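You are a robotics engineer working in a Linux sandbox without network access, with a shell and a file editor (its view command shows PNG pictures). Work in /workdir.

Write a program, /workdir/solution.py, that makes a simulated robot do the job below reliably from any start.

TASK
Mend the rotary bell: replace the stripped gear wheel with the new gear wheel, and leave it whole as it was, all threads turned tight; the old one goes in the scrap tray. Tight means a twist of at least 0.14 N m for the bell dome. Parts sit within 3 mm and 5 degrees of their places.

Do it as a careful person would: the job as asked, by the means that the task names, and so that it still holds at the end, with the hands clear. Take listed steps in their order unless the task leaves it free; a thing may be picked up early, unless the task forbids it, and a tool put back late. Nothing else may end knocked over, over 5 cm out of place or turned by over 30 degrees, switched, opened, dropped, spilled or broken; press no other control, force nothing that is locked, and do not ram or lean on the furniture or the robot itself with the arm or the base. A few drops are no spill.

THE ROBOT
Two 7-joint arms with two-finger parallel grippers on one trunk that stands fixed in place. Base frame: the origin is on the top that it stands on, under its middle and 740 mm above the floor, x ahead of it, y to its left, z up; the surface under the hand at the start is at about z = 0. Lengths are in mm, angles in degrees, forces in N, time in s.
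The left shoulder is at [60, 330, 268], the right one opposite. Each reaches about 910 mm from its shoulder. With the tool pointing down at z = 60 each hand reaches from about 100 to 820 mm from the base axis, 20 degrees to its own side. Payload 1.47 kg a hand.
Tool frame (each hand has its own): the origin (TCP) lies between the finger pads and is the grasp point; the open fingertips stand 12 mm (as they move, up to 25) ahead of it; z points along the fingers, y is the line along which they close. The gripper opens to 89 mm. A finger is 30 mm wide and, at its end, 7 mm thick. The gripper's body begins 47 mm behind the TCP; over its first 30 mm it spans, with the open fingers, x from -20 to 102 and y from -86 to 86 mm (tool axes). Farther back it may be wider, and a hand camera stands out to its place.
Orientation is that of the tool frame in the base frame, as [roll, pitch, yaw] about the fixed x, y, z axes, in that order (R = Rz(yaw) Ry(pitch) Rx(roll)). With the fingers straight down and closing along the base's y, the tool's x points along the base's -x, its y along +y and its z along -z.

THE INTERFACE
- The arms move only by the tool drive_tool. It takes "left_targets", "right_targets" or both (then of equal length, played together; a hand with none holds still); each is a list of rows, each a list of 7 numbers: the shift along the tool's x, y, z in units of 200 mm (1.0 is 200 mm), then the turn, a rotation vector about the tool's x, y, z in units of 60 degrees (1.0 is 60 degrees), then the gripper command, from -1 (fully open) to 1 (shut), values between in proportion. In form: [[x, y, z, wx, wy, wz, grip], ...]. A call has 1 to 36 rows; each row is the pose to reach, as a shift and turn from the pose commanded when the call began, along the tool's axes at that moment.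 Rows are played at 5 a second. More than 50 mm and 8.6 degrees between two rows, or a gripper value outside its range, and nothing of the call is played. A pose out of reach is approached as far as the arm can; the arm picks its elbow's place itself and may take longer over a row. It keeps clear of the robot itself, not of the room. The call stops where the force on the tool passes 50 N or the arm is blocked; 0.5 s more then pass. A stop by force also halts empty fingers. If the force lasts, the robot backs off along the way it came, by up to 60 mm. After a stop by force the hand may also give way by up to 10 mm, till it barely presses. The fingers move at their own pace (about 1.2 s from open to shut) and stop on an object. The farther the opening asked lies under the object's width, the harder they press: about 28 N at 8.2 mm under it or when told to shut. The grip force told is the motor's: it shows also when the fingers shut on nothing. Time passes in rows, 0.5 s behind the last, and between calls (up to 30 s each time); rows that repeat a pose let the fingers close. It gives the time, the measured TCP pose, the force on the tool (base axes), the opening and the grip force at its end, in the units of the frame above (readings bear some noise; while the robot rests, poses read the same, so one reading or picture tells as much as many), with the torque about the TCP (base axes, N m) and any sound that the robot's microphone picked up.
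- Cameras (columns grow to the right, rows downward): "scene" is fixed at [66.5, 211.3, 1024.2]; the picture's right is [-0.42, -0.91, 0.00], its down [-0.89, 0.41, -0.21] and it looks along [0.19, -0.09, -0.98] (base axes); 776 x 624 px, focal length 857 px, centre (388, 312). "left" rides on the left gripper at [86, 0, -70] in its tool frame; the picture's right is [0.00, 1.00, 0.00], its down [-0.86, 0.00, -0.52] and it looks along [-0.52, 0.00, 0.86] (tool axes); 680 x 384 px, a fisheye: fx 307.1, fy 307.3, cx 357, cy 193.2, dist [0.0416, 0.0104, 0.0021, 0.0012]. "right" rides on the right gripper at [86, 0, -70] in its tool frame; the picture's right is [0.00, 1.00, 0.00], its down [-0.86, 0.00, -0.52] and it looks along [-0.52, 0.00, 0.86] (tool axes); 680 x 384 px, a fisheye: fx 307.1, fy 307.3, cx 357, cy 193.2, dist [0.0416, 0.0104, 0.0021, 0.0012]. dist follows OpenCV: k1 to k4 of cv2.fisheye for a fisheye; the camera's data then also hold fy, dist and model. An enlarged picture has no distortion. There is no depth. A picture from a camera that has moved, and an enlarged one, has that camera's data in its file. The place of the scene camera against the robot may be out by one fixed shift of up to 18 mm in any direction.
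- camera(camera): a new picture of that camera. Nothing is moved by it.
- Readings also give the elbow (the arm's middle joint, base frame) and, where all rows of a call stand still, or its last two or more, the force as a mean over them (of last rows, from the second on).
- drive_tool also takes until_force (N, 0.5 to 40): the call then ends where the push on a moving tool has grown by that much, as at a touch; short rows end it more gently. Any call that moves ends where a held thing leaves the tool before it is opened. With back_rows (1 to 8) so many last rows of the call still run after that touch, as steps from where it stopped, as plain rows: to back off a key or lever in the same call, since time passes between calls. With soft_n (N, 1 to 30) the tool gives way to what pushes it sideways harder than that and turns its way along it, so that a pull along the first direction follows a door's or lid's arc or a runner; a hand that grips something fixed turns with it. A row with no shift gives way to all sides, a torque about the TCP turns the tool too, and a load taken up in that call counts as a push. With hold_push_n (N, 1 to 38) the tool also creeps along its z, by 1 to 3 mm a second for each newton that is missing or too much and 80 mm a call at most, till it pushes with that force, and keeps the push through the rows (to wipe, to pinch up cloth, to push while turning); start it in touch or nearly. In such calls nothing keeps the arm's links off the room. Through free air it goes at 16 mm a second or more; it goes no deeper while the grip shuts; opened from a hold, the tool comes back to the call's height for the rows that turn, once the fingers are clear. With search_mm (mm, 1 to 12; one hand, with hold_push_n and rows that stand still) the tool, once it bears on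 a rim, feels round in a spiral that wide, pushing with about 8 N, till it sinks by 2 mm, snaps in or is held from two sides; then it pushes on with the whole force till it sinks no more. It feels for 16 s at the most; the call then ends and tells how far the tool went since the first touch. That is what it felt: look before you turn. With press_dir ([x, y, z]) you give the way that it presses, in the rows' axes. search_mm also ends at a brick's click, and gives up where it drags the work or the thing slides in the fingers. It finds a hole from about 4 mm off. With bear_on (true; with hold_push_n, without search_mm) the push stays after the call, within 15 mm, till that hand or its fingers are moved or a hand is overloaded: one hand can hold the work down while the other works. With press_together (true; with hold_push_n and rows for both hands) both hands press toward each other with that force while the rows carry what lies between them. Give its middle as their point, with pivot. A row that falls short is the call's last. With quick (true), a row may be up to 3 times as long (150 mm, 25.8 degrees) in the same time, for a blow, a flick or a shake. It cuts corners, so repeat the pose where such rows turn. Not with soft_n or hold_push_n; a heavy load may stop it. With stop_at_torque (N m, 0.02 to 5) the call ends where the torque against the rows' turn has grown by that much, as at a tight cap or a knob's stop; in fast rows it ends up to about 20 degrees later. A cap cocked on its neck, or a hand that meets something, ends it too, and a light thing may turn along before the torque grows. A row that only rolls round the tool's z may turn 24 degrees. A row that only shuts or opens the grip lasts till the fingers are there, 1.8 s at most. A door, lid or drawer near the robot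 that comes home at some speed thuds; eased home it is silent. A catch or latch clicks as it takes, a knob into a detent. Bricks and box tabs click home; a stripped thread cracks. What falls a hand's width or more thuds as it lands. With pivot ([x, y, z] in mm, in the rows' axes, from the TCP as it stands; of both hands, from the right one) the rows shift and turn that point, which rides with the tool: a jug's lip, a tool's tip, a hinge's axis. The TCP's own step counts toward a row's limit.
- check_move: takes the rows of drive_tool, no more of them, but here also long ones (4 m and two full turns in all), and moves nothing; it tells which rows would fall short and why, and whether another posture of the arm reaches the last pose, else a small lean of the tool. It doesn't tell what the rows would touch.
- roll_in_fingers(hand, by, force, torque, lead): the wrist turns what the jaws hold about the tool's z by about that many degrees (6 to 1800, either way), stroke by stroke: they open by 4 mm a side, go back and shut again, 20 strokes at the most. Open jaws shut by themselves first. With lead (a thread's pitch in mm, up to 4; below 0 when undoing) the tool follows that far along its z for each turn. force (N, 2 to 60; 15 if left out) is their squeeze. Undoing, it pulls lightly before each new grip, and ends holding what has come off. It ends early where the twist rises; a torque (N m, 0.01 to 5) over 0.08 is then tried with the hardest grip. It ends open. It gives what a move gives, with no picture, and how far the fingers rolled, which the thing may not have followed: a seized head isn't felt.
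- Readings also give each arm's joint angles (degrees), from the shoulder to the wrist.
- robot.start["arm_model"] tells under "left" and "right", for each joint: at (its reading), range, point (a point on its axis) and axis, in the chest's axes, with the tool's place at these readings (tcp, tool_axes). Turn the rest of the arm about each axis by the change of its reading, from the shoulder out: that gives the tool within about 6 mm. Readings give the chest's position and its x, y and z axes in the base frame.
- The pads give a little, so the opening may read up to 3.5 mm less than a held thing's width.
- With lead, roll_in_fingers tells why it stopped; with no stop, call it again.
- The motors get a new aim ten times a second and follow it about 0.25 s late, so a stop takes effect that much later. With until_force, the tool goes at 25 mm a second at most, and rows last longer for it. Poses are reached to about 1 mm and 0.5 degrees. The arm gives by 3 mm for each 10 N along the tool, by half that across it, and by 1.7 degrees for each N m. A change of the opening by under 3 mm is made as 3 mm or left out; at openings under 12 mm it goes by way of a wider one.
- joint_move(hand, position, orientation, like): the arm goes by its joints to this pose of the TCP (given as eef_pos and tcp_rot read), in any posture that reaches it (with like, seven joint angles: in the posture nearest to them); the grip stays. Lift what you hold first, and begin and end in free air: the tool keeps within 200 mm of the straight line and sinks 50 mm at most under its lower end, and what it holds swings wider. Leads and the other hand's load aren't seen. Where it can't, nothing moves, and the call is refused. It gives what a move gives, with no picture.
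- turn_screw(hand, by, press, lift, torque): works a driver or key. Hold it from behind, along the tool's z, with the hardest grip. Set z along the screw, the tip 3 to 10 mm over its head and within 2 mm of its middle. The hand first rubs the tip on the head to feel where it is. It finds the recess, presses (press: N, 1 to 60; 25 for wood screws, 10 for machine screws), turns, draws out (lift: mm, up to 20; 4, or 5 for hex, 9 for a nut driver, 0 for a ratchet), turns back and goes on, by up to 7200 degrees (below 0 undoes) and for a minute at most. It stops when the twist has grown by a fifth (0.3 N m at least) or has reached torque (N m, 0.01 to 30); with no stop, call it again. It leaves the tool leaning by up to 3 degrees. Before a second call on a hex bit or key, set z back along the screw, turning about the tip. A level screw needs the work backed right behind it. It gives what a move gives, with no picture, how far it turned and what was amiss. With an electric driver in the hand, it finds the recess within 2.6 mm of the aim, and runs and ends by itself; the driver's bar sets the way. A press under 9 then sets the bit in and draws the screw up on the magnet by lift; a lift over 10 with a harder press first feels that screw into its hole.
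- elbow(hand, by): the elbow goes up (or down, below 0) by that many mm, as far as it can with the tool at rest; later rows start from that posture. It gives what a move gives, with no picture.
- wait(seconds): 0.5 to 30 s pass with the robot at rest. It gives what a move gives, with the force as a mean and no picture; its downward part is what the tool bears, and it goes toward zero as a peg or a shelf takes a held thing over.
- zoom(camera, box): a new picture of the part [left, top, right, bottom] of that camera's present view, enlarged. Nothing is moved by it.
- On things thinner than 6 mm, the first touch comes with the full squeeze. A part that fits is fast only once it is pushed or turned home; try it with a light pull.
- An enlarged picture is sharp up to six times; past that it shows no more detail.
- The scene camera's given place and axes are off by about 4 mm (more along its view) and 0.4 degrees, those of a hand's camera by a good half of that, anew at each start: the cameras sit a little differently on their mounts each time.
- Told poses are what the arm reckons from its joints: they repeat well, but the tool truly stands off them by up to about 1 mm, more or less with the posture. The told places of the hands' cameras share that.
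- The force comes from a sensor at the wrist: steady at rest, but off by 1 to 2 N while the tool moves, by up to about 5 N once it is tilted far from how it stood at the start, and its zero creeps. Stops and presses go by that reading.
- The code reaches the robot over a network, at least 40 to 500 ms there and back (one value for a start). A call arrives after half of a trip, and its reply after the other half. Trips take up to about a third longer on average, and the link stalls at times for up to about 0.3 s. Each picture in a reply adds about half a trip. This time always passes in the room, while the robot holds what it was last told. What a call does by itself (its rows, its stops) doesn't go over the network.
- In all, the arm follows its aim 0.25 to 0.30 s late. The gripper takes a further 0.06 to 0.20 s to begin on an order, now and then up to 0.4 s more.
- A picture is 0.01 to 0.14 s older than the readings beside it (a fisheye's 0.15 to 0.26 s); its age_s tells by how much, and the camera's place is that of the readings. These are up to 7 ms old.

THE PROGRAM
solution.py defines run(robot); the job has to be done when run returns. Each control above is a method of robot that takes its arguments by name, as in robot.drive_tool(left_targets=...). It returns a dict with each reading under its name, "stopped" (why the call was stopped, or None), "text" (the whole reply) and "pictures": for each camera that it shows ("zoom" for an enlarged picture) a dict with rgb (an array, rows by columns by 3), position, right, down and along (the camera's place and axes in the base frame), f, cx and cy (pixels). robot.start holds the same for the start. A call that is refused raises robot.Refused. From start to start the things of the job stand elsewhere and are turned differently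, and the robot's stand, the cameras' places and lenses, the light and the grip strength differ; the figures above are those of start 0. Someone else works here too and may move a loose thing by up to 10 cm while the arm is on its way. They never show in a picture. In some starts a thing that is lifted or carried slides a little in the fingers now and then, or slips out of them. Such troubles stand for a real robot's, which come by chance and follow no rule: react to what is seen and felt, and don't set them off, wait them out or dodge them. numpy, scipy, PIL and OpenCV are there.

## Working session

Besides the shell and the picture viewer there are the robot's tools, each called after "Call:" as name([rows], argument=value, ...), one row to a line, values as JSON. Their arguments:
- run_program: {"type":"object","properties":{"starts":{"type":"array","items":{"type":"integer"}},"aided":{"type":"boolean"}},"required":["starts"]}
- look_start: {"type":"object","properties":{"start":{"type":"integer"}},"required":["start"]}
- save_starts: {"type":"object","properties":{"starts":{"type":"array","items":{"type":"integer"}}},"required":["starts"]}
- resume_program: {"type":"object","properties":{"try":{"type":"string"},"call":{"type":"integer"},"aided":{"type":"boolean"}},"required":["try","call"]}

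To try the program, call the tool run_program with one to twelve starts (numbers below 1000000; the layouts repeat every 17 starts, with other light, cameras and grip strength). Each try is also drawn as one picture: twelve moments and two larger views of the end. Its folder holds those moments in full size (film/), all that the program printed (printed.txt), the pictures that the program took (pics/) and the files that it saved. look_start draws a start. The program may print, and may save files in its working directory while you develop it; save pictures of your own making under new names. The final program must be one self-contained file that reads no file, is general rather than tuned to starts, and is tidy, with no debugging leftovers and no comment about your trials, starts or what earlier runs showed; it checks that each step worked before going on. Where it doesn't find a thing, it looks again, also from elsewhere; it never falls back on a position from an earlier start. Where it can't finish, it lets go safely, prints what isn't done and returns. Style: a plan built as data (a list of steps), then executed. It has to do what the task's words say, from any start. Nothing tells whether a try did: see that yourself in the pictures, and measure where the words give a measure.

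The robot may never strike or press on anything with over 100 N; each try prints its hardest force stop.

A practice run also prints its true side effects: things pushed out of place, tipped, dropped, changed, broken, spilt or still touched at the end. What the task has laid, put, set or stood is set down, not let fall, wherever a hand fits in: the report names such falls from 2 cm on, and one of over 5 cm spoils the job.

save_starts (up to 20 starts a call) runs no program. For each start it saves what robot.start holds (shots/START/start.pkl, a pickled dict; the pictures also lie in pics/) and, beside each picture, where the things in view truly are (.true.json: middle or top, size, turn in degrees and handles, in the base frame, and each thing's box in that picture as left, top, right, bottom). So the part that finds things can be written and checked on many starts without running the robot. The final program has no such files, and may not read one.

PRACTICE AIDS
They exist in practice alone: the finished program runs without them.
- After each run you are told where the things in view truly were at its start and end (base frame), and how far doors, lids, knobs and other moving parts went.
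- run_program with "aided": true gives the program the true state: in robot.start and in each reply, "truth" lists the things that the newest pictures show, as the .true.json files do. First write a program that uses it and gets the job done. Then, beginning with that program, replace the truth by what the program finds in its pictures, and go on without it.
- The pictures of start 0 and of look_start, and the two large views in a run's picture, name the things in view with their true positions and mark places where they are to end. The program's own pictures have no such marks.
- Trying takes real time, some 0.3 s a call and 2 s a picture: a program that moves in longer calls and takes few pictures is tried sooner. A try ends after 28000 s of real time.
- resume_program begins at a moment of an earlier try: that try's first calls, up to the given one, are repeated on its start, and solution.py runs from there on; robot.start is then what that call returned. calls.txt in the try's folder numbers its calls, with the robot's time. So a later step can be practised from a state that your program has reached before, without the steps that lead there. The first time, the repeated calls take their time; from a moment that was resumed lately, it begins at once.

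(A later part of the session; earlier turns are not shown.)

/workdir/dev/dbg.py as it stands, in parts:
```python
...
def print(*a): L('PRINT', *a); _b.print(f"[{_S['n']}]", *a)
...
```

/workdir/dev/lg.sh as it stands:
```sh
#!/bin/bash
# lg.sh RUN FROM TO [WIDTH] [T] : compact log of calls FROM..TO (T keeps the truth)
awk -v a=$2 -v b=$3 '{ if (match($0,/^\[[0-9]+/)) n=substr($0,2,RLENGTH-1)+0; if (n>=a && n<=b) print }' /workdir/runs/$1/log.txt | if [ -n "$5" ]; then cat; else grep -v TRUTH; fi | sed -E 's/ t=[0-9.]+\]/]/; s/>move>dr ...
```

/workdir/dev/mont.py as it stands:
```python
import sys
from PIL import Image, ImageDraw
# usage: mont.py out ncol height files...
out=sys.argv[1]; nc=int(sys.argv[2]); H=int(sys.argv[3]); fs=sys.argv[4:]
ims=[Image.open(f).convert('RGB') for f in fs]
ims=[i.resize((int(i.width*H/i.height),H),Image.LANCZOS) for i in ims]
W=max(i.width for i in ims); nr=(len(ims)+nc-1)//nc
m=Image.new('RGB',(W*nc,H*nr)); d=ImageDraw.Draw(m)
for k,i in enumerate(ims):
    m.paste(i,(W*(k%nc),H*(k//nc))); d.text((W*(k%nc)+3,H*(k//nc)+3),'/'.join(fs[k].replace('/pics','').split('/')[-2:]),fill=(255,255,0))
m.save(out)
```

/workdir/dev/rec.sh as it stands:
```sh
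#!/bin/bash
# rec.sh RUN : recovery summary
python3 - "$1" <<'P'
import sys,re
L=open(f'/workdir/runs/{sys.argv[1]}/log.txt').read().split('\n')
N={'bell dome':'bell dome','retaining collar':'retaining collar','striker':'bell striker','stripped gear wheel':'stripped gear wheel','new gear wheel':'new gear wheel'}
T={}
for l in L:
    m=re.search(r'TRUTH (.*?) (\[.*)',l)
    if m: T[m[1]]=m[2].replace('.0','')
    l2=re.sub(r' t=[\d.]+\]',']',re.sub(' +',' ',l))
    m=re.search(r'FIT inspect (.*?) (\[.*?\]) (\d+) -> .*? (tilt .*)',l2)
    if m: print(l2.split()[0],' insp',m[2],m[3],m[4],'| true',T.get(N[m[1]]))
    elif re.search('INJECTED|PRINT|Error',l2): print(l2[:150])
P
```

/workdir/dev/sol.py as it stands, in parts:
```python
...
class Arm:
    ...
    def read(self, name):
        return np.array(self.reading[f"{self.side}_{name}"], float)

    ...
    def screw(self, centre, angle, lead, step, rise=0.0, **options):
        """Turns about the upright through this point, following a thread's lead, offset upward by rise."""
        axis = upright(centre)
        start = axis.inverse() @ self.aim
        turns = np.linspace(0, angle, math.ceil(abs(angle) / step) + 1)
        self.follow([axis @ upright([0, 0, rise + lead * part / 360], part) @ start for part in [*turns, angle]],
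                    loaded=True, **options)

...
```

```bash
cd /workdir; cat dev/src/h_actions.py
```

```text
# ------------------------------------------------------ finding and measuring

def clear_idle_arm(shop):
    """Takes the right hand up and out to its own side."""
    idle = Arm(shop.robot, "right")
    idle.move(idle.aim.at_height(max(idle.aim.p[2], 340)))
    idle.move(Pose([260, -500, 340], idle.aim.R))


def survey(shop):
    """Finds the bell, the board, the tray and the new gear wheel, and maps the bare table."""
    arm = shop.arm
    arm.move(arm.aim.at_height(max(arm.aim.p[2], SURVEY_HEIGHT)))
    arm.move(Pose([320, 330, SURVEY_HEIGHT], arm.aim.R))
    wanted = {DOME: THREAD, NEW_GEAR: TABLE}
    for count, view in enumerate(shop.stations(), 1):
        shop.note_surface(view)
        for part, seat in wanted.items():
            for point in shop.spots(part, view, seat.height)[:3]:
                pose = part not in shop.places and shop.sight(part, upright(point), 12, depth=18 * (part is DOME))
                if pose:
                    shop.places[part], shop.seats[part] = pose, seat
        if count >= 4 and shop.board and shop.tray and len(shop.places) == len(wanted):
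            break
    else:
        raise Mishap("the bell, the board, the tray and the new gear wheel are not all in sight")
    shop.bell = min((shop.places[DOME].at_height(0).spun(yaw) for yaw in range(0, 180, 10)),
                    key=lambda stand: shop.free[map_box(stand, *STAND_SIZE)].mean())
    known = map_box(shop.tray, 150, 120) | map_box(shop.board, 160, 80) | (map_range(shop.bell.p) < 120)
    shop.tall = cv2.morphologyEx((shop.seen & ~shop.free & ~known).astype(np.uint8), cv2.MORPH_OPEN, disc(16)) > 0


def measure_dome(shop):
    """Looks at the dome from three sides, which also tells how the camera sits on the hand."""
    views = []
    for yaw in (90, 180, 270):
        shop.travel(shop.bell.p, yaw, 150)
        views.append(shop.close_view(shop.bell.p + [0, 0, 74], 48))
    fit = calibrate(views, dome_outline, shop.bell.raised(THREAD.height))
    if fit.score < GOOD_FIT - 0.05:
        raise Mishap("the dome's outline is not clear")
    shop.correction = shop.correction @ fit.camera_change
    shop.places[DOME], shop.bell = fit.pose, fit.pose.at_height(0)
    shop.homes[THREAD] = upright([0, 0, THREAD.height])


def measure_works(shop):
    """Measures the opened bell, and the camera's place on the hand more finely."""
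    shop.arm.grip(60)
    views = []
    for yaw, height in ((90, 200), (180, 135), (270, 135), (90, 135)):
        shop.travel(shop.bell.p, yaw, height)
        views.append(shop.close_view(shop.bell.p + [0, 0, 68], 36))
    first = match(views[-1], base_and_collar_outline, [shop.bell.spun(spin) for spin in range(0, 360, 3)],
                  (2, 2, 0), (2, 2, 0, 0, 0, 5))
    fit = refine(views, base_and_collar_outline, first.pose, (2, 2, 0, 0, 0, 2),
                 camera_spread=(1, 1, 1.5, 0.25, 0.25, 0.25), reaches=(1.5, 1, 0.7, 0.5, 0.35, 0.25))
    if fit.score < GOOD_FIT - 0.1:
        raise Mishap("the opened bell's outline is not clear")
    shop.correction, shop.bell = shop.correction @ fit.camera_change, fit.pose
    shop.work_yaw = (shop.bell.yaw + 180 - 20) % 180 + 20
    striker = shop.sight(STRIKER, shop.bell.raised(POST_FOOT.height), 2, any_yaw=True)
    if not striker:
        raise Mishap("the striker is not seen in the bell")
    shop.homes[POST_GROOVE] = upright([0, 0, POST_GROOVE.height])
    shop.homes[POST_FOOT] = upright([0, 0, POST_FOOT.height], striker.yaw - shop.bell.yaw)
    for part, seat in ((COLLAR, POST_GROOVE), (STRIKER, POST_FOOT)):
        shop.places[part], shop.seats[part] = shop.bell @ shop.homes[seat], seat


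def measure_pin(shop):
    """The stripped gear wheel shows where its pin stands and how the teeth lie."""
    shop.arm.grip(40)
    expected = shop.bell @ upright([14.5, 0, PIN.height])
    shop.travel(expected.p, shop.work_yaw, 125)
    shop.sight_bell()
    gear = shop.sight(OLD_GEAR, expected, 4)
    if not gear:
        raise Mishap("the stripped gear wheel is not seen in the bell")
    shop.places[OLD_GEAR], shop.seats[OLD_GEAR] = gear, PIN
    shop.homes[PIN] = (shop.bell.inverse() @ gear).at_height(PIN.height)


def find_board(shop):
    """Measures the board where it was seen, or else wherever a wide view shows it."""
    sightings = (shop.note_surface(view)[0] for view in shop.stations(shop.board.p))
    for board in chain([shop.board], filter(None, sightings)):
        shop.travel(board.p + 15 * heading(shop.work_yaw), shop.work_yaw)
        if shop.sight_board(board.p, 88, 9):
            return
    raise Mishap("the board is nowhere to be seen")


def find_tray(shop):
    shop.travel([np.clip(shop.tray.p[0], 220, 340), shop.tray.p[1] + 10], USUAL_YAW, 190)
    if not any(shop.note_surface(view)[1] for view in chain([shop.wide_view()], shop.stations(shop.tray.p))):
        raise Mishap("the scrap tray is nowhere to be seen")


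def locate(shop, part, yaw):
    """Looks at a part where it was left, from above and from close by; searches for it if it is not there."""
    seat = shop.seats[part]
    pose = None if seat is ASTRAY else shop.places[part]
    if pose:
        shop.travel(pose.p, yaw)
    if pose and seat.on != "bell":
        pose = shop.sight(part, pose, 12)
    if pose:
        shop.arm.move(hand_pose(pose.p + [0, 0, part.height + 55], yaw), step=25, settle=2)
        pose = shop.sight(part, pose, 4)
    if pose:
        shop.places[part] = pose
    else:
        shop.search(part)


# --------------------------------------------------------------- taking parts

def grasp_yaw(shop, part):
    pose, seat = shop.places[part], shop.seats[part]
    point = pose.p + [0, 0, part.grip_height]
    if seat.on in ("bell", "board"):
        return shop.work_yaw + (wrap(pose.yaw - shop.work_yaw, 180) if part is STRIKER else 0)
    if part is STRIKER:
        return shop.best_yaw(part, point, [pose.yaw % 180, pose.yaw % 180 + 180])
    return shop.best_yaw(part, point)


def close_fingers(shop, part, narrowest, widest):
    arm = shop.arm
    arm.grip(max(narrowest - 7, 0))
    if not narrowest < arm.opening < widest:
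        raise Mishap(f"the fingers did not close on the {part.name}")
    shop.held, arm.held_width = part, arm.opening
    shop.grasp = arm.pose.inverse() @ shop.places[part]


def unscrew_dome(shop, grasp):
    """Undoes the dome under a light pull, so that it rises as soon as its thread ends."""
    arm = shop.arm
    for _ in range(8):
        arm.swing(STROKE_START)
        arm.move(hand_pose(grasp, STROKE_START), step=3)
        zero = arm.force
        arm.grip(DOME.width - 10)
        arm.screw(grasp, STROKE, THREAD_PITCH, 15, rise=2.2)
        grasp = grasp + [0, 0, THREAD_PITCH * STROKE / 360]
        if (arm.force - zero)[2] > -1.8:
            arm.drive(arm.aim.raised(6), step=1.5, until_force=4)
            if arm.pose.p[2] > grasp[2] + 6:
                return
        arm.drive(hand_pose(arm.pose.p, arm.yaw), step=3, loaded=True)
        arm.grip(DOME.width + DOME.spare)
    raise Mishap("the dome does not come off its thread")


def take_standing(shop, part, yaw):
    """Takes an upright part from above and lifts it off whatever it stands on."""
    arm, pose, seat = shop.arm, shop.places[part], shop.seats[part]
    screwed = part is DOME and distance(pose.p, shop.bell.p) < 3
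    grasp = hand_pose(pose.p + [0, 0, part.grip_height + 0.5 * screwed], yaw)
    if seat is ASTRAY:
        reach_in(shop, grasp, yaw, part.width + part.spare)
    else:
        arm.move(grasp.raised(6), step=8, until_force=5)
        arm.move(grasp, step=3, until_force=4)
        arm.centre_on(grasp)
    if screwed:
        unscrew_dome(shop, grasp.p)
    close_fingers(shop, part, part.width - 3, part.width + 2)
    if screwed:
        shop.grasp = grasp.inverse() @ pose
    arm.move(arm.aim.raised(seat.lead + 8), step=3)


def reach_in(shop, grasp, yaw, opening):
    """Goes over a grasp and down to it, or as far as the fingers get."""
    arm = shop.arm
    arm.grip(opening)
    shop.travel(grasp.p, yaw)
    arm.move(grasp.at_height(CRUISE))
    arm.move(grasp.raised(10), step=10, until_force=5)
    arm.drive(grasp, step=1.5, until_force=4)
    if not arm.stopped:
        arm.centre_on(grasp)


def righting_moves(part, pose, floor):
    """The ways to handle a fallen part: a cost, the hand's yaw, its lean to take it and its lean to lay it down.

    A way with no lean only fetches the part to where there is room to turn it.
    """
    facing = bearing(-pose.R[:, 2])
    if part is STRIKER:
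        facing += wrap(pose.yaw + 90 - facing, 180)
    if pose.tilt > 160:
        yaws = facing + np.arange(0, 360, 180 if part is STRIKER else 15)
        return [(0, yaw, STEEPEST_LEAN, -20) for yaw in yaws] + [(1, yaw, 0, 0) for yaw in yaws]
    height = pose.apply([0, 0, part.waist])[2] - floor
    dip = np.clip(pose.tilt - STEEPEST_LEAN, 0, math.degrees(math.asin(np.clip((height - 3) / 26, 0, 0.35))))
    return [(0, facing, -dip, min(STEEPEST_LEAN, pose.tilt - dip)), (0.5, facing, 0, min(STEEPEST_LEAN, pose.tilt)),
            (1, facing + 180, 0, 0), (3, facing + 90, 0, 0), (3, facing - 90, 0, 0)]


def take_fallen(shop, part):
    """Takes a fallen part by its waist, and gives the lean at which to lay it down."""
    arm, pose = shop.arm, shop.places[part]
    waist, opening = pose.apply([0, 0, part.waist]), 2 * part.radius + 12
    room, floor = shop.room(part), min(shop.floor(waist), waist[2] - 3)
    options = []
    for cost, yaw, take_lean, lay_lean in righting_moves(part, pose, floor):
        grasp = corner_grip(waist, yaw, take_lean, floor)
        options.append((cost + room.crowding(grasp, opening), len(options), yaw % 360, grasp, lay_lean))
    for _, _, yaw, grasp, lay_lean in sorted(options):
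        if yaw <= YAW_RANGE[1] and arm.reaches(yaw, [*grasp.p[:2], CRUISE], grasp.at_height(CRUISE), grasp):
            reach_in(shop, grasp, yaw, opening)
            close_fingers(shop, part, 4, opening - 4)
            arm.move(arm.aim.shifted(28 * (pose.R[:, 2] if pose.tilt < 68 else np.array([0, 0, 1]))), step=3)
            return lay_lean
    raise Mishap(f"the {part.name} lies out of reach")


def pick_up(shop, part, as_it_lies=False):
    """Finds the part, stands it on its foot again if it has fallen over, and takes it."""
    for _ in range(5):
        shop.arm.grip(part.width + part.spare)
        yaw = shop.work_yaw if shop.seats[part] is ASTRAY else grasp_yaw(shop, part)
        locate(shop, part, yaw)
        if shop.places[part].tilt < STANDING:
            take_standing(shop, part, grasp_yaw(shop, part) if part is STRIKER or shop.seats[part] is ASTRAY else yaw)
            return
        lean = take_fallen(shop, part)
        if as_it_lies:
            return
        shop.rise()
        lay_down(shop, ASTRAY, *shop.free_spot(part, STEEPEST_LEAN), lean)
    raise Mishap(f"the {part.name} does not stand up")


# -------------------------------------------------------------- placing parts

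def open_fingers(shop, seat, place):
    """Lets go of the held part, which is then at this place."""
    part, shop.held = shop.held, None
    shop.places[part], shop.seats[part] = place, seat
    shop.arm.grip(min(shop.arm.opening + part.spare + 0.5, 89))
    shop.arm.move(shop.arm.aim.raised(12), step=4)


def lay_down(shop, seat, point, yaw, lean=0.0):
    """Lowers the held part over this point till it touches, and lets go."""
    arm, part = shop.arm, shop.held
    sunk = hand_pose(point, yaw, lean) @ Pose(-shop.grasp.apply([0, 0, part.waist]))
    landing = sunk.raised(part.sag((sunk @ shop.grasp).tilt))
    shop.travel(sunk.p, yaw)
    arm.move(sunk.at_height(CRUISE))
    arm.move(landing.raised(12), step=12, until_force=6)
    for _ in range(3):
        arm.drive(sunk, step=1.3, until_force=3)
        if arm.pose.p[2] < landing.p[2] + 5:
            break
    open_fingers(shop, seat, (arm.pose @ shop.grasp).at_height(point[2]))


def set_aside(shop, part):
    """Puts the part on a free place of the table."""
    pick_up(shop, part)
    shop.rise()
    lay_down(shop, TABLE, *shop.free_spot(part))
    locate(shop, part, shop.work_yaw)


def scrap(shop, part):
    """Puts the part in the tray and looks whether it lies there."""
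    if shop.seats[part] is ASTRAY:
        shop.search(part)
    if not lies_in_tray(shop, part):
        pick_up(shop, part, as_it_lies=True)
        find_tray(shop)
        middle = shop.tray.at_height(TRAY.height).p
        yaw = shop.best_yaw(part, middle + [0, 0, part.grip_height])
        lay_down(shop, TRAY, middle, yaw)
        locate(shop, part, yaw)
    if not lies_in_tray(shop, part):
        raise Mishap(f"the {part.name} is not seen in the scrap tray")


def lies_in_tray(shop, part):
    waist = (shop.tray.inverse() @ shop.places[part]).apply([0, 0, part.waist])
    return bool((np.abs(waist) < [TRAY_SIZE[0] / 2 - 4, TRAY_SIZE[1] / 2 - 4, 22]).all())


def find_seat(shop, part, seat):
    """Brings the held part over its seat and gives the pose that it is to have there."""
    arm, yaw = shop.arm, shop.work_yaw
    if seat.on == "board":
        find_board(shop)
        peg = upright([PEGS[seat.name][0], 0, seat.height])
        target = shop.board @ peg
        arm.move(hand_pose([*target.p[:2], CRUISE], yaw))
        arm.move(hand_pose(target.p + [0, 0, part.grip_height + seat.lead + 35], yaw), step=25, settle=2)
        if not shop.sight_board(target.p, 36, 3):
            raise Mishap("the board is not where it was seen")
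        target = shop.board @ peg
    else:
        target = shop.bell @ shop.homes[seat]
        shop.travel(target.p, *((270, 175) if seat is THREAD else (yaw, CRUISE)))
        shop.sight_bell()
        target = shop.bell @ shop.homes[seat]
    shop.sight_in_hand()
    carried = (hand_pose(target.p, arm.yaw) @ shop.grasp).yaw
    keeps_yaw = seat.on == "bell" and part.period
    return upright(target.p, carried + (wrap(target.yaw - carried, part.period) if keeps_yaw else 0))


def lower(shop, seat, target):
    """Lowers the held part onto its post, pin or peg; tells whether it got home."""
    arm = shop.arm
    home = target @ shop.grasp.inverse()
    arm.move(home.raised(seat.lead + 10), step=12, until_force=6)
    for gap in (6, 3.5, 1.8):
        arm.move(home.raised(seat.lead + gap), step=3)
    arm.centre_on(home.raised(seat.lead + 1.8))
    for _ in range(5):
        arm.drive(home.raised(-2.5), step=1.3, until_force=3)
        left = arm.pose.p[2] - home.p[2]
        if left < seat.play:
            break
        arm.press(arm.pose.p[2] - 1.5, 3)
        if arm.pose.p[2] - home.p[2] > left - 0.7:
            if left < seat.lead - 4:
                break
            arm.feel_for_hole()
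            if arm.pose.p[2] - home.p[2] > left - 0.7:
                break
        home = Pose([*arm.pose.p[:2], home.p[2]], home.R)
    return arm.pose.p[2] - home.p[2] < seat.play


def start_thread(shop, target):
    """Turns the held dome onto the thread and tries it with a light pull."""
    arm = shop.arm
    zero = arm.force
    arm.screw(target.p, -STROKE, THREAD_PITCH, 8, rise=-1.0, stop_at_torque=0.12)
    rest = arm.aim
    arm.drive(rest.raised(3.5), step=0.6, settle=2, loaded=True)
    holds = (arm.force - zero)[2] < -2.5
    arm.drive(rest.raised(1.0), step=0.6, loaded=True)
    return holds


def check_seated(shop, part, target, play):
    """Looks whether the part sits at this place; if not, it counts as gone astray."""
    seat, seen = shop.seats[part], shop.sight_on_seat(part, target)
    if not seen or seen.p[2] - target.p[2] > play or distance(seen.p, target.p) > 2:
        shop.seats[part] = ASTRAY
        raise Mishap(f"the {part.name} is not seen on the {seat.name}")
    shop.places[part] = upright(seen.p, seen.yaw)


def put_on(shop, part, seat):
    """Takes the part, puts it on its seat, lets go and looks whether it sits there."""
    arm = shop.arm
    if shop.seats[part] is seat:
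        return
    pick_up(shop, part)
    target = find_seat(shop, part, seat)
    offsets = [reach * heading(arm.yaw + angle) for reach in (1.0, 2.0) for angle in (0, 180, 90, 270)]
    for offset in [np.zeros(3), *offsets]:
        if lower(shop, seat, target.shifted(offset)):
            break
        arm.move(arm.aim.raised(max(4, target.p[2] + seat.lead + 10 - (arm.aim @ shop.grasp).p[2])), step=3)
        shop.sight_in_hand()
    else:
        raise Mishap(f"the {part.name} does not go onto the {seat.name}")
    if seat is THREAD and not start_thread(shop, target):
        raise Mishap("the dome's thread did not take")
    open_fingers(shop, seat, target)
    arm.move(hand_pose(target.p + [0, 0, part.height + 55], arm.yaw), step=15, settle=2)
    check_seated(shop, part, target, seat.play + 0.5)


# ------------------------------------------------------------------ fastening

def snap_collar(shop):
    """Presses the collar home with the fingertips on either side of the post."""
    arm = shop.arm
    put_on(shop, COLLAR, POST_GROOVE)
    home = shop.bell @ shop.homes[POST_GROOVE]
    touch = hand_pose(home.p + [0, 0, COLLAR.height + fingertip_lead(7)], shop.work_yaw)
    arm.grip(16)
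    shop.travel(home.p, shop.work_yaw, touch.p[2] + 20)
    arm.move(touch.raised(5), step=4, until_force=4)
    arm.centre_on(touch.raised(5))
    arm.grip(7.3)
    if arm.read("grasp_force") > 5:
        raise Mishap("the fingers caught the post")
    arm.drive(touch.raised(-1), step=1, until_force=3)
    snapped = arm.press(touch.p[2] - 2.5, 34)
    arm.grip(20)
    arm.move(touch.raised(25), step=5, settle=2)
    check_seated(shop, COLLAR, home, POST_GROOVE.play + 0.5)
    if shop.places[COLLAR].p[2] - home.p[2] > (1.3 if snapped else 0.5):
        raise Mishap("the collar has not snapped into its groove")


def tighten_dome(shop):
    """Screws the dome down, then takes it again and feels that it bears the twist."""
    arm = shop.arm
    put_on(shop, DOME, THREAD)
    grasp = hand_pose([*shop.bell.p[:2], shop.places[DOME].p[2] + DOME.grip_height + 0.3], 200)
    arm.grip(DOME.width + DOME.spare)
    shop.travel(grasp.p, 200)
    arm.move(grasp.raised(8), step=10, until_force=5)
    arm.move(grasp, step=3, until_force=4)
    arm.centre_on(grasp)
    for _ in range(3):
        arm.roll(by=1800, force=30, lead=THREAD_PITCH, torque=TIGHT)
        if "twist" in arm.stopped:
            break
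    home = shop.bell @ shop.homes[THREAD]
    grasp = hand_pose(home.p + [0, 0, DOME.grip_height + 0.3], arm.yaw)
    arm.move(grasp, step=2)
    arm.centre_on(grasp)
    zero = arm.read("ft_torque")[2]
    arm.grip(DOME.width - 10)
    for _ in range(12):
        twist = arm.read("ft_torque")[2] - zero
        if twist > TIGHT - 0.02:
            break
        arm.drive(arm.aim.spun(-0.6), settle=2, loaded=True)
    arm.grip(DOME.width + DOME.spare)
    arm.move(grasp.raised(60), step=10, settle=2)
    check_seated(shop, DOME, home, 1.5)
    if twist < TIGHT - 0.02:
        raise Mishap("the dome is not tight")


def stand_clear(shop):
    shop.travel(shop.bell.p, shop.arm.yaw, 250)


def let_go(shop):
    """Leaves the hand empty and over everything; a part that it still holds is laid on the table."""
    arm, part = shop.arm, shop.held
    arm.held_width = None
    if part and arm.holds:
        arm.drive(arm.aim.raised(POST_FOOT.lead + 4), step=3, until_force=8)
        if not arm.stopped:
            with suppress(Mishap):
                shop.rise()
                lay_down(shop, ASTRAY, *shop.free_spot(part))
    if shop.held:
        open_fingers(shop, ASTRAY, arm.pose @ shop.grasp)
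    elif arm.holds:
        arm.grip(min(arm.opening + 12, 89))
    shop.rise()
```

```bash
cd /workdir; dev/rec.sh 030_start0; dev/lg.sh 030_start0 480 500 190 T
```

```text
[117] INJECTED retaining collar
[118] PRINT put the collar on its peg: the part slipped out of the fingers
[131]  insp [387. 304. 10.] 14 tilt 90.1 mid [404.7 301. 6.8] False score 0.09 2s | true [372, 265, 14] -89 0
[142]  insp [374. 268. 10.] 12 tilt 0.8 mid [372.5 265.8 13.7] True score 0.69 1s | true [372, 265, 14] -89 0
[312] INJECTED retaining collar
[313] PRINT put the collar back: the part slipped out of the fingers
[326]  insp [389. 279. 10.] 14 tilt 9.3 mid [390.1 278.6 5.9] False score 0.14 2s | true [335, 266, 6] -42 90
[337]  insp [336. 268. 0.] 12 tilt 92.3 mid [335.2 266.7 4.9] True score 0.69 1s | true [335, 266, 6] -42 90
[371]  insp [284. 283. 0.] 14 tilt 86.4 mid [281.7 280.4 5. ] True score 0.49 1s | true [281, 280, 6] 135 90
[407]  insp [279. 280. 0.] 14 tilt 1.9 mid [277.9 277. 2.3] True score 0.47 1s | true [277, 277, 4] 69 180
[495] PRINT start the dome on its thread: the bell dome is not seen on the thread of the post
[507]  insp [318. 118. 55.] 14 tilt 1.6 mid [318.2 119.7 75.4] True score 0.59 27s | true [318, 120, 76] 176 0
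[521] INJECTED bell dome
[522] PRINT start the dome on its thread: the part slipped out of the fingers
[536]  insp [318. 120. 55.] 14 tilt 1.2 mid [318. 119.8 76. ] True score 0.61 26s | true [318, 120, 76] 54 0
[584] PRINT start the dome on its thread: the bell dome is not seen on the thread of the post
[584] PRINT Not done: start the dome on its thread; turn the dome tight; take the hand clear
[480] lower>centre_on>drive>_follow2 2 pos [318.1, 117.8, 90.5] yaw 89.7 F [0.1, 0.3, -0.3] Tz 0.0 op 57.1 24.7 
[480] TRUTH bell dome [318.0, 119.0, 80.0] 55.0 1
[481] lower>centre_on>drive>_follow2 2 pos [317.8, 117.3, 91.2] yaw 90.2 F [0.1, 0.4, 0.0] Tz 0.01 op 57.1 24.3 
[481] TRUTH bell dome [318.0, 118.0, 81.0] 55.0 0
[482] put_on>lower>drive>_follow2 9 {uf 3} pos [317.7, 117.1, 89.4] yaw 90.2 F [0.1, 0.2, 0.4] Tz 0.01 op 57.1 24.9 ['stopped in row 3: TOUCH']
[482] TRUTH bell dome [318.0, 118.0, 79.0] 55.0 0
[483] lower>press>drive>_follow2 4 pos [317.9, 117.0, 89.4] yaw 90.2 F [-0.2, 0.9, 2.9] Tz 0.01 op 57.1 24.2 
[483] TRUTH bell dome [318.0, 117.0, 79.0] 55.0 0
[484] lower>press>drive>_follow2 4 pos [318.7, 116.7, 89.5] yaw 90.2 F [-3.2, 0.1, 7.8] Tz 0.02 op 57.1 24.8 
[485] lower>press>drive>_follow2 3 pos [318.7, 116.8, 89.5] yaw 90.2 F [-0.3, 0.3, 0.7] Tz 0.02 op 57.1 24.6 
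[486] put_on>lower>feel_for_hole>_follow2 2 {'hold_push_n': 4, 'search_mm': 3} pos [318.3, 119.4, 86.9] yaw 89.6 F [0.8, 0.4, 0.7] Tz 0.01 op 56.8 24.1 ['the left tool went since the first t
[486] TRUTH bell dome [318.0, 120.0, 76.0] 55.0 0
[487] lower>feel_for_hole>drive>_follow2 2 pos [318.3, 119.3, 86.9] yaw 90.1 F [0.4, 0.6, 0.8] Tz 0.02 op 56.8 24.8 
[487] TRUTH bell dome [318.0, 120.0, 76.0] 56.0 0
[488] put_on>lower>drive>_follow2 5 {uf 3} pos [318.3, 119.2, 86.9] yaw 90.1 F [0.4, 1.0, 0.6] Tz 0.02 op 56.8 24.9 ['stopped in row 3: TOUCH']
[489] put_on>start_thread>screw>_follow2 32 {'stop_at_torque': 0.12} pos [318.2, 120.1, 86.0] yaw -149.4 F [4.2, 7.3, 1.3] Tz 0.01 op 56.8 24.5 
[489] TRUTH bell dome [318.0, 120.0, 76.0] 176.0 0
[490] put_on>start_thread>drive>_follow2 8 pos [318.2, 120.1, 86.0] yaw -149.5 F [7.5, 5.0, -6.4] Tz 0.0 op 56.8 24.6 
[491] put_on>start_thread>drive>_follow2 6 pos [318.2, 120.1, 85.9] yaw -149.5 F [5.6, 6.7, -1.4] Tz -0.01 op 56.8 24.7 
[492] put_on>open_fingers>grip>_follow2 1 pos [318.2, 120.1, 85.9] yaw -149.7 F [0.3, 0.1, 0.2] Tz 0.01 op 74.2 0.2 
[493] open_fingers>mv>_follow2 4 pos [317.5, 117.7, 98.1] yaw -149.6 F [-0.1, 0.4, -0.1] Tz 0.0 op 74.2 0.1 
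[494] put_on>mv>_follow2 5 pos [318.1, 117.4, 143.2] yaw -149.7 F [0.3, 0.3, 0.1] Tz 0.0 op 74.2 0.1 
[495] FIT sight_on_seat dome [318.65 120.14 61.34] yaw -75.1 tilt 1.6 score 0.71
[495] PRINT start the dome on its thread: the bell dome is not seen on the thread of the post
[496] put_on>pick_up>grip>_follow2 1 pos [318.0, 117.4, 143.1] yaw -149.7 F [0.2, 0.4, 0.1] Tz 0.0 op 74.2 0.1 
[497] locate>search>grip>_follow2 1 pos [318.0, 117.4, 143.0] yaw -149.7 F [0.3, 0.3, 0.2] Tz 0.0 op 60.4 0.0 
[498] pick_up>locate>search>inspect>reaches check every row is in reach
[499] inspect>travel>swing>_follow2 3 pos [318.0, 117.6, 142.9] yaw -89.9 F [0.4, 0.3, 0.3] Tz 0.0 op 60.4 0.1 
[500] travel>mv>_follow2 4 pos [318.3, 168.3, 142.3] yaw -90.2 F [0.0, 0.5, 0.4] Tz 0.0 op 60.4 0.0 
```

```bash
cd /workdir; ls runs/030_start0/ | grep -E 'fit_(49|58)' 
```

```text
fit_495_064.jpg
fit_584_073.jpg
```

```bash
cd /workdir; grep -E 'sight_bell|STATE' runs/030_start0/log.txt | cut -c1-170; grep -E 'TRUTH bell dome' runs/030_start0/log.txt | head -2
```

```text
[3 t=4.4]    STATE cal [0. 0. 0.] [0. 0. 0.] bell None board None tray None
[20 t=21.9]    STATE cal [0. 0. 0.] [0. 0. 0.] bell [319.64 121.32   0.  ] yaw 90.0 tilt 0.0 board [388. 288.   0.] yaw -90.0 tilt 0.0 tray [280. -78.   0.] yaw 83.3 tilt
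[28 t=31.3]    STATE cal [ 1.63 -0.73 -2.44] [0.03 0.   0.  ] bell [318.12 119.38   0.  ] yaw 90.0 tilt 0.0 board [388. 288.   0.] yaw -90.0 tilt 0.0 tray [280. -78.   0.
[88 t=134.4]    STATE cal [ 1.63 -0.73 -2.44] [0.03 0.   0.  ] bell [318.12 119.38   0.  ] yaw 90.0 tilt 0.0 board [388. 288.   0.] yaw -90.0 tilt 0.0 tray [280. -78.   0
[103 t=150.0]    STATE cal [ 2.03 -1.98 -2.27] [-0.41 -0.11 -0.1 ] bell [317.91 120.45   0.  ] yaw -90.2 tilt 0.0 board [388. 288.   0.] yaw -90.0 tilt 0.0 tray [280. -78
[172 t=234.9]    STATE cal [ 2.03 -1.98 -2.27] [-0.41 -0.11 -0.1 ] bell [317.91 120.45   0.  ] yaw -90.2 tilt 0.0 board [388.19 290.24  -0.79] yaw 90.0 tilt 0.0 tray [280
[206 t=280.1]    STATE cal [ 2.03 -1.98 -2.27] [-0.41 -0.11 -0.1 ] bell [317.91 120.45   0.  ] yaw -90.2 tilt 0.0 board [388.23 289.85  -0.65] yaw 90.1 tilt 0.0 tray [280
[210 t=285.6] measure_pin>sight_bell>close_view zoom
[210 t=285.6]    FIT sight_bell base_outline [317.94 120.59   0.  ] yaw -90.2 tilt 0.0 score 0.70
[211 t=285.6]    STATE cal [ 2.03 -1.98 -2.27] [-0.41 -0.11 -0.1 ] bell [317.94 120.59   0.  ] yaw -90.2 tilt 0.0 board [388.23 289.85  -0.65] yaw 90.1 tilt 0.0 tray [280
[240 t=327.4]    STATE cal [ 2.03 -1.98 -2.27] [-0.41 -0.11 -0.1 ] bell [317.94 120.59   0.  ] yaw -90.2 tilt 0.0 board [388.23 289.85  -0.65] yaw 90.1 tilt 0.0 tray [278
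[256 t=350.3] put_on>find_seat>sight_bell>close_view zoom
[256 t=350.3]    FIT sight_bell base_outline [318.06 120.2    0.  ] yaw -90.2 tilt 0.0 score 0.70
[272 t=374.7]    STATE cal [ 2.03 -1.98 -2.27] [-0.41 -0.11 -0.1 ] bell [318.06 120.2    0.  ] yaw -90.2 tilt 0.0 board [388.23 289.85  -0.65] yaw 90.1 tilt 0.0 tray [278
[285 t=393.1] put_on>find_seat>sight_bell>close_view zoom
[285 t=393.1]    FIT sight_bell base_outline [318.07 120.51   0.  ] yaw -90.2 tilt 0.0 score 0.66
[301 t=414.7]    STATE cal [ 2.03 -1.98 -2.27] [-0.41 -0.11 -0.1 ] bell [318.07 120.51   0.  ] yaw -90.2 tilt 0.0 board [388.23 289.85  -0.65] yaw 90.1 tilt 0.0 tray [278
[418 t=592.0] put_on>find_seat>sight_bell>close_view zoom
[418 t=592.0]    FIT sight_bell base_outline [317.82 120.58   0.  ] yaw -90.2 tilt 0.0 score 0.66
[431 t=608.2]    STATE cal [ 2.03 -1.98 -2.27] [-0.41 -0.11 -0.1 ] bell [317.82 120.58   0.  ] yaw -90.2 tilt 0.0 board [390. 290.   0.] yaw -90.0 tilt 0.0 tray [278. -82
[454 t=644.4]    STATE cal [ 2.03 -1.98 -2.27] [-0.41 -0.11 -0.1 ] bell [317.82 120.58   0.  ] yaw -90.2 tilt 0.0 board [390. 290.   0.] yaw -90.0 tilt 0.0 tray [278. -82
[474 t=669.9] put_on>find_seat>sight_bell>close_view zoom
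[474 t=669.9]    FIT sight_bell base_outline [318.4  118.14   0.  ] yaw -90.2 tilt 0.0 score 0.58
[563 t=854.5] put_on>find_seat>sight_bell>close_view zoom
[563 t=854.5]    FIT sight_bell base_outline [318.49 117.9    0.  ] yaw -90.2 tilt 0.0 score 0.61
[584 t=894.5]    STATE cal [ 2.03 -1.98 -2.27] [-0.41 -0.11 -0.1 ] bell [318.49 117.9    0.  ] yaw -90.2 tilt 0.0 board [390. 290.   0.] yaw -90.0 tilt 0.0 tray [278. -82
[1 t=0]       TRUTH bell dome [318.0, 120.0, 74.0] -90.0 0
[43 t=56.2]       TRUTH bell dome [318.0, 120.0, 74.0] 151.0 0
```

```bash
cd /workdir; dev/lg.sh 030_start0 470 479 190; python3 dev/mont.py /tmp/m.png 2 500 runs/030_start0/fit_474_* runs/030_start0/fit_563_*; for r in runs/027_* runs/025_*; do echo $r $(grep -E 'FIT sight_bell' $r/log.txt | sed -E 's/.*\[ *([-0-9.]+) +([-0-9.]+) +0\. *\].*score (.*)/\1,\2(\3)/' | tail -2); done
```

```text
[470] travel>mv>_follow2 4 pos [318.2, 121.1, 141.8] yaw -104.9 F [0.2, 0.2, -0.2] Tz 0.01 op 57.1 24.3 
[471] find_seat>travel>swing>_follow2 9 pos [318.3, 120.6, 142.7] yaw 65.0 F [0.0, 0.3, 0.0] Tz 0.01 op 57.1 24.7 
[472] find_seat>travel>swing>_follow2 2 pos [318.1, 121.1, 141.8] yaw 89.8 F [0.3, 0.3, -0.8] Tz 0.0 op 57.1 24.8 
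[473] travel>mv>_follow2 3 pos [317.5, 121.1, 175.1] yaw 90.2 F [0.2, 0.4, -0.3] Tz 0.01 op 57.1 25.0 
[474] FIT sight_bell base [318.4 118.14 0. ] yaw -90.2 tilt 0.0 score 0.58
[475] FIT sight_in_hand dome [318.05 120.59 150.44] yaw -75.0 tilt 1.5 score 0.64
[475] GRASP bell dome [ 0.03 -0.48 24.76] -> [ 0.66 0.42 24.2 ] lean [-0. 0.] turn [-0.1 -0.1 -0. ]
[476] lower>mv>_follow2 8 {uf 6} pos [317.3, 117.4, 98.7] yaw 90.2 F [0.4, 0.1, -0.4] Tz 0.01 op 57.1 24.7 
[477] lower>mv>_follow2 3 pos [317.5, 117.2, 95.2] yaw 90.2 F [0.1, 0.4, -0.1] Tz 0.01 op 57.1 24.9 
[478] lower>mv>_follow2 2 pos [318.7, 117.8, 92.9] yaw 90.2 F [0.3, 0.5, -0.3] Tz 0.01 op 57.1 24.9 
[479] lower>mv>_follow2 2 pos [317.5, 117.1, 91.6] yaw 90.2 F [0.0, 0.6, -0.4] Tz 0.01 op 57.1 24.5 
runs/027_start16 267.75,69.96(0.74) 267.63,69.67(0.66)
runs/027_start3 267.7,70.03(0.76) 268.35,69.83(0.68)
runs/025_start101 267.7,69.63(0.69) 267.89,69.86(0.69)
runs/025_start102
runs/025_start103 317.9,170.34(0.69) 317.82,170.18(0.67)
runs/025_start104 318.38,170.04(0.67) 318.05,168.18(0.62)
runs/025_start105 268.61,70.17(0.67) 267.76,69.88(0.64)
runs/025_start106 318.08,20.56(0.68) 318.08,20.8(0.63)
runs/025_start107 267.54,70.2(0.70) 267.52,70.(0.73)
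runs/025_start108 267.97,171.(0.67) 267.65,168.71(0.62)
runs/025_start109 318.12,20.26(0.70) 318.06,19.41(0.64)
runs/025_start110 318.18,120.25(0.69) 318.27,119.74(0.66)
runs/025_start111 318.51,120.65(0.75) 318.62,120.62(0.72)
runs/025_start16 267.93,69.61(0.73) 267.67,69.8(0.68)
```

View /tmp/m.png

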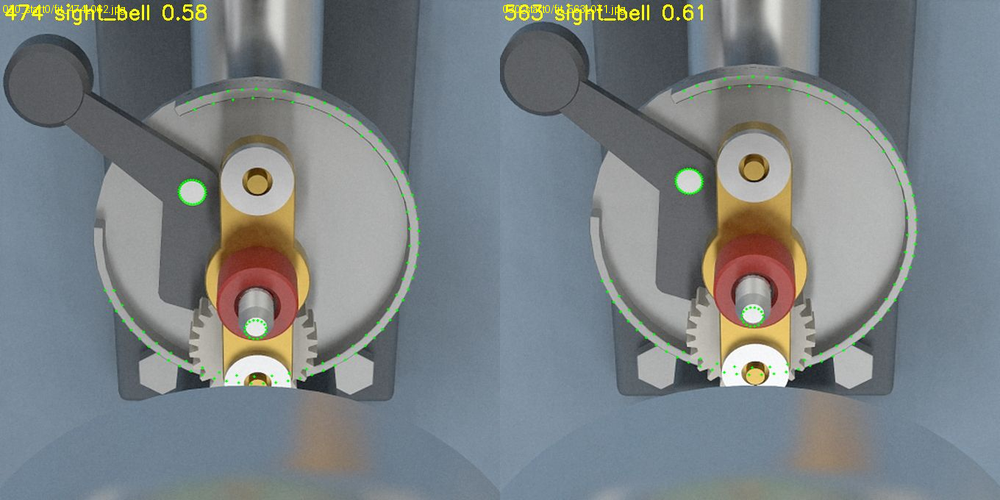

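```bash
cd /workdir; for r in 025_start104 025_start108 025_start103 025_start110 025_start109; do echo $r; n=$(grep -E 'FIT sight_bell' runs/$r/log.txt | tail -1 | sed -E 's/^\[([0-9]+).*/\1/'); grep STATE runs/$r/log.txt | sed -n '3p;5p' | cut -c1-110; grep -v TRUTH runs/$r/log.txt | grep -E "^\[($((n-2))|$((n-1))|$n|$((n+1))) " | cut -c1-170; done
```

```text
025_start104
[24 t=32.0]    STATE cal [-0.83 -1.51  1.76] [0.03 0.   0.  ] bell [318.21 169.59   0.  ] yaw 0.0 tilt 0.0 boa
[95 t=159.9]    STATE cal [-0.29 -3.17  1.81] [-0.54 -0.21 -0.19] bell [318.28 170.31   0.  ] yaw -90.0 tilt 0
[297 t=453.2] set_down>find_seat>travel>swing 9  pos [318.3, 169.7, 142.5] rot [180.0, 0.2, 90.1] F [0.1, 0.5, 0.0] Tz -0.01 op 58.1 24.8 
[298 t=454.6] find_seat>travel>move>drive 3  pos [318.2, 169.8, 174.4] rot [-179.9, 0.2, 89.9] F [0.0, 0.5, -0.2] Tz -0.01 op 58.1 24.9 
[299 t=454.6] set_down>find_seat>sight_bell>close_view zoom
[299 t=454.6]    FIT sight_bell base_outline [318.05 168.18   0.  ] yaw -90.0 tilt 0.0 score 0.62
[300 t=454.6] set_down>find_seat>_sih2>sight_in_hand>close_view zoom
[300 t=454.6]    FIT sight_in_hand dome_outline [318.34 169.15 150.34] yaw 164.8 tilt 1.9 score 0.70
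[300 t=454.6]    GRASP bell dome [-0.02  0.07 23.79] -> [ 0.09  0.   23.98] lean [-0.  0.] turn [-0.1 -0.1 -0. ]
025_start108
[27 t=29.8]    STATE cal [ 0.41 -0.83  3.26] [0.01 0.01 0.  ] bell [267.86 169.95   0.  ] yaw 0.0 tilt 0.0 boa
[97 t=143.5]    STATE cal [ 0.69 -1.11  3.76] [-0.1  -0.13 -0.1 ] bell [267.81 170.88   0.  ] yaw -90.1 tilt 0
[327 t=438.3] set_down>find_seat>travel>swing 1  pos [267.8, 170.4, 142.4] rot [-179.8, 0.0, 90.0] F [0.2, -0.5, -0.5] Tz -0.01 op 57.5 24.3 
[328 t=439.5] find_seat>travel>move>drive 3  pos [267.8, 171.2, 174.9] rot [179.8, -0.1, 89.9] F [0.2, -0.5, -0.4] Tz 0.0 op 57.5 24.3 
[329 t=439.5] set_down>find_seat>sight_bell>close_view zoom
[329 t=439.5]    FIT sight_bell base_outline [267.65 168.71   0.  ] yaw -90.1 tilt 0.0 score 0.62
[330 t=439.5] set_down>find_seat>_sih2>sight_in_hand>close_view zoom
[330 t=439.5]    FIT sight_in_hand dome_outline [267.95 170.33 150.61] yaw -179.6 tilt 1.4 score 0.54
[330 t=439.5]    FIT sight_in_hand dome_outline [267.95 170.33 150.6 ] yaw -179.6 tilt 1.4 score 0.54
[330 t=439.5]    GRASP bell dome [ 0.12 -0.41 23.79] -> [ 0.09  0.17 23.87] lean [ 0. -0.] turn [-0.1  0.  -0. ]
025_start103
[23 t=26.7]    STATE cal [-0.97 -0.11 -4.08] [ 0.01 -0.    0.  ] bell [318.02 170.25   0.  ] yaw 0.0 tilt 0.0 
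[91 t=141.9]    STATE cal [-1.21 -1.3  -4.41] [-0.27  0.11  0.14] bell [317.77 170.2    0.  ] yaw -89.9 tilt 0
[298 t=422.3] set_down>find_seat>travel>swing 1  pos [317.3, 170.5, 141.9] rot [-179.9, -0.1, 89.9] F [0.5, 0.1, -0.8] Tz 0.02 op 57.7 24.1 
[299 t=423.5] find_seat>travel>move>drive 3  pos [318.2, 170.2, 175.3] rot [179.6, 0.2, 90.0] F [0.6, 0.1, -0.8] Tz 0.01 op 57.7 24.0 
[300 t=423.5] set_down>find_seat>sight_bell>close_view zoom
[300 t=423.5]    FIT sight_bell base_outline [317.82 170.18   0.  ] yaw -89.9 tilt 0.0 score 0.67
[301 t=423.5] set_down>find_seat>_sih2>sight_in_hand>close_view zoom
[301 t=423.5]    FIT sight_in_hand dome_outline [318.15 170.27 150.11] yaw -179.5 tilt 1.2 score 0.68
[301 t=423.5]    GRASP bell dome [-0.17  0.08 24.27] -> [ 0.27 -0.06 24.75] lean [-0. -0.] turn [-0.1 -0.4  0. ]
025_start110
[22 t=30.5]    STATE cal [-3.3  -1.03 -4.12] [0.01 0.   0.01] bell [318.14 119.93   0.  ] yaw 0.0 tilt 0.0 boa
[93 t=163.5]    STATE cal [-3.39 -2.36 -4.44] [-0.24  0.01  0.05] bell [318.09 120.08   0.  ] yaw -89.8 tilt 0
[309 t=509.4] set_down>find_seat>travel>swing 4  pos [318.7, 120.9, 141.3] rot [179.9, 0.2, 90.0] F [0.0, 0.1, -0.3] Tz -0.01 op 56.8 25.0 
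[310 t=510.8] find_seat>travel>move>drive 3  pos [317.9, 120.3, 175.4] rot [-179.8, -0.2, 90.1] F [0.1, -0.1, -0.3] Tz -0.01 op 56.8 24.6 
[311 t=510.8] set_down>find_seat>sight_bell>close_view zoom
[311 t=510.8]    FIT sight_bell base_outline [318.27 119.74   0.  ] yaw -89.8 tilt 0.0 score 0.66
[312 t=510.8] set_down>find_seat>_sih2>sight_in_hand>close_view zoom
[312 t=510.8]    FIT sight_in_hand dome_outline [317.64 119.2  151.19] yaw -119.5 tilt 1.1 score 0.67
[312 t=510.8]    GRASP bell dome [-1.09 -0.66 23.99] -> [-0.19 -0.55 23.62] lean [0. 0.] turn [-0.2 -0.   0. ]
025_start109
[27 t=29.2]    STATE cal [-1.86  0.99  0.96] [ 0.01  0.   -0.  ] bell [318.38  20.08   0.  ] yaw 0.0 tilt 0.0 
[98 t=147.1]    STATE cal [-0.67  0.15  0.81] [-0.17 -0.38 -0.28] bell [318.16  19.9    0.  ] yaw -89.7 tilt 0
[314 t=428.8] set_down>find_seat>travel>swing 4  pos [318.4, 20.7, 142.1] rot [180.0, 0.2, 90.1] F [-0.1, -0.4, -0.3] Tz 0.0 op 56.8 24.3 
[315 t=430.0] find_seat>travel>move>drive 3  pos [317.9, 20.5, 175.1] rot [180.0, 0.2, 89.9] F [-0.1, -0.5, -0.2] Tz 0.0 op 56.8 24.2 
[316 t=430.0] set_down>find_seat>sight_bell>close_view zoom
[316 t=430.0]    FIT sight_bell base_outline [318.06  19.41   0.  ] yaw -89.7 tilt 0.0 score 0.64
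[317 t=430.0] set_down>find_seat>_sih2>sight_in_hand>close_view zoom
[317 t=430.0]    FIT sight_in_hand dome_outline [318.53  20.19 151.  ] yaw -119.7 tilt 1.4 score 0.64
[317 t=430.0]    GRASP bell dome [-0.24  0.28 24.31] -> [ 0.22  0.26 23.94] lean [0. 0.] turn [-0.1 -0.   0. ]
```

```bash
cd /workdir; cat > /tmp/st.py <<'E'
import re,glob,numpy as np
rows=[]
for f in sorted(glob.glob('runs/02[2-7]_*/log.txt')+glob.glob('runs/030_*/log.txt')):
    T=open(f).read()
    st=re.findall(r'STATE.*?bell \[ *([-\d.]+) +([-\d.]+)',T)
    sb=re.findall(r'FIT sight_bell base_outline \[ *([-\d.]+) +([-\d.]+)',T)
    th=re.findall(r'start_thread>screw.*?pos \[([-\d.]+), ([-\d.]+)',T)
    ro=re.findall(r'roll.*?pos \[([-\d.]+), ([-\d.]+)',T)
    if len(st)<5 or not th: continue
    A=lambda v:np.array(v,float)
    true=np.array([round((float(st[1][0])-18)/50)*50+18, round((float(st[1][1])-20)/50)*50+20])
    r=np.concatenate([A(st[1])-true,A(st[3])-true,A(sb[-2])-true,A(sb[-1])-true,A(th[0])-true]); rows.append(r); print(f[5:-8].ljust(14),np.round(r,1))
print(np.round(np.mean(rows,0),2),np.round(np.std(rows,0),2))
E
python3 /tmp/st.py
```

```text
025_start101   [-0.2 -0.3 -0.4 -0.5 -0.3 -0.4 -0.1 -0.1 -0.4 -0.5]
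025_start103   [ 0.   0.2 -0.2  0.2 -0.1  0.3 -0.2  0.2 -0.4 -0.4]
025_start104   [ 0.2 -0.4  0.3  0.3  0.4  0.   0.1 -1.8  0.3  0.1]
025_start105   [ 0.4 -0.1  0.4  0.   0.6  0.2 -0.2 -0.1 -1.3 -0.5]
025_start106   [ 0.2  0.6  0.4  0.6  0.1  0.6  0.1  0.8 -0.1  0.2]
025_start107   [-0.6 -0.2 -0.5 -0.3 -0.5  0.2 -0.5  0.  -1.  -0.3]
025_start108   [-0.1 -0.1 -0.2  0.9 -0.   1.  -0.4 -1.3  2.2  1.5]
025_start109   [ 0.4  0.1  0.2 -0.1  0.1  0.3  0.1 -0.6  0.3 -0.2]
025_start110   [ 0.1 -0.1  0.1  0.1  0.2  0.2  0.3 -0.3 -0.2  0. ]
025_start111   [0.4 0.6 0.7 0.3 0.5 0.7 0.6 0.6 0.5 0.6]
025_start16    [-0.2 -0.4 -0.1 -0.3 -0.1 -0.4 -0.3 -0.2 -0.1 -0.1]
027_start16    [-0.2 -0.3 -0.2 -0.1 -0.2 -0.  -0.4 -0.3 -0.1 -0.2]
027_start3     [ 0.  -0.1 -0.2 -0.2 -0.3  0.   0.4 -0.2 -0.2 -0.4]
030_start0     [ 0.1 -0.6 -0.1  0.5  0.4 -1.9  0.5 -2.1  0.2  0.1]
[ 0.04 -0.08  0.01  0.1   0.05  0.06 -0.01 -0.39 -0.02 -0.01] [0.28 0.35 0.32 0.36 0.32 0.64 0.33 0.8  0.78 0.51]
```

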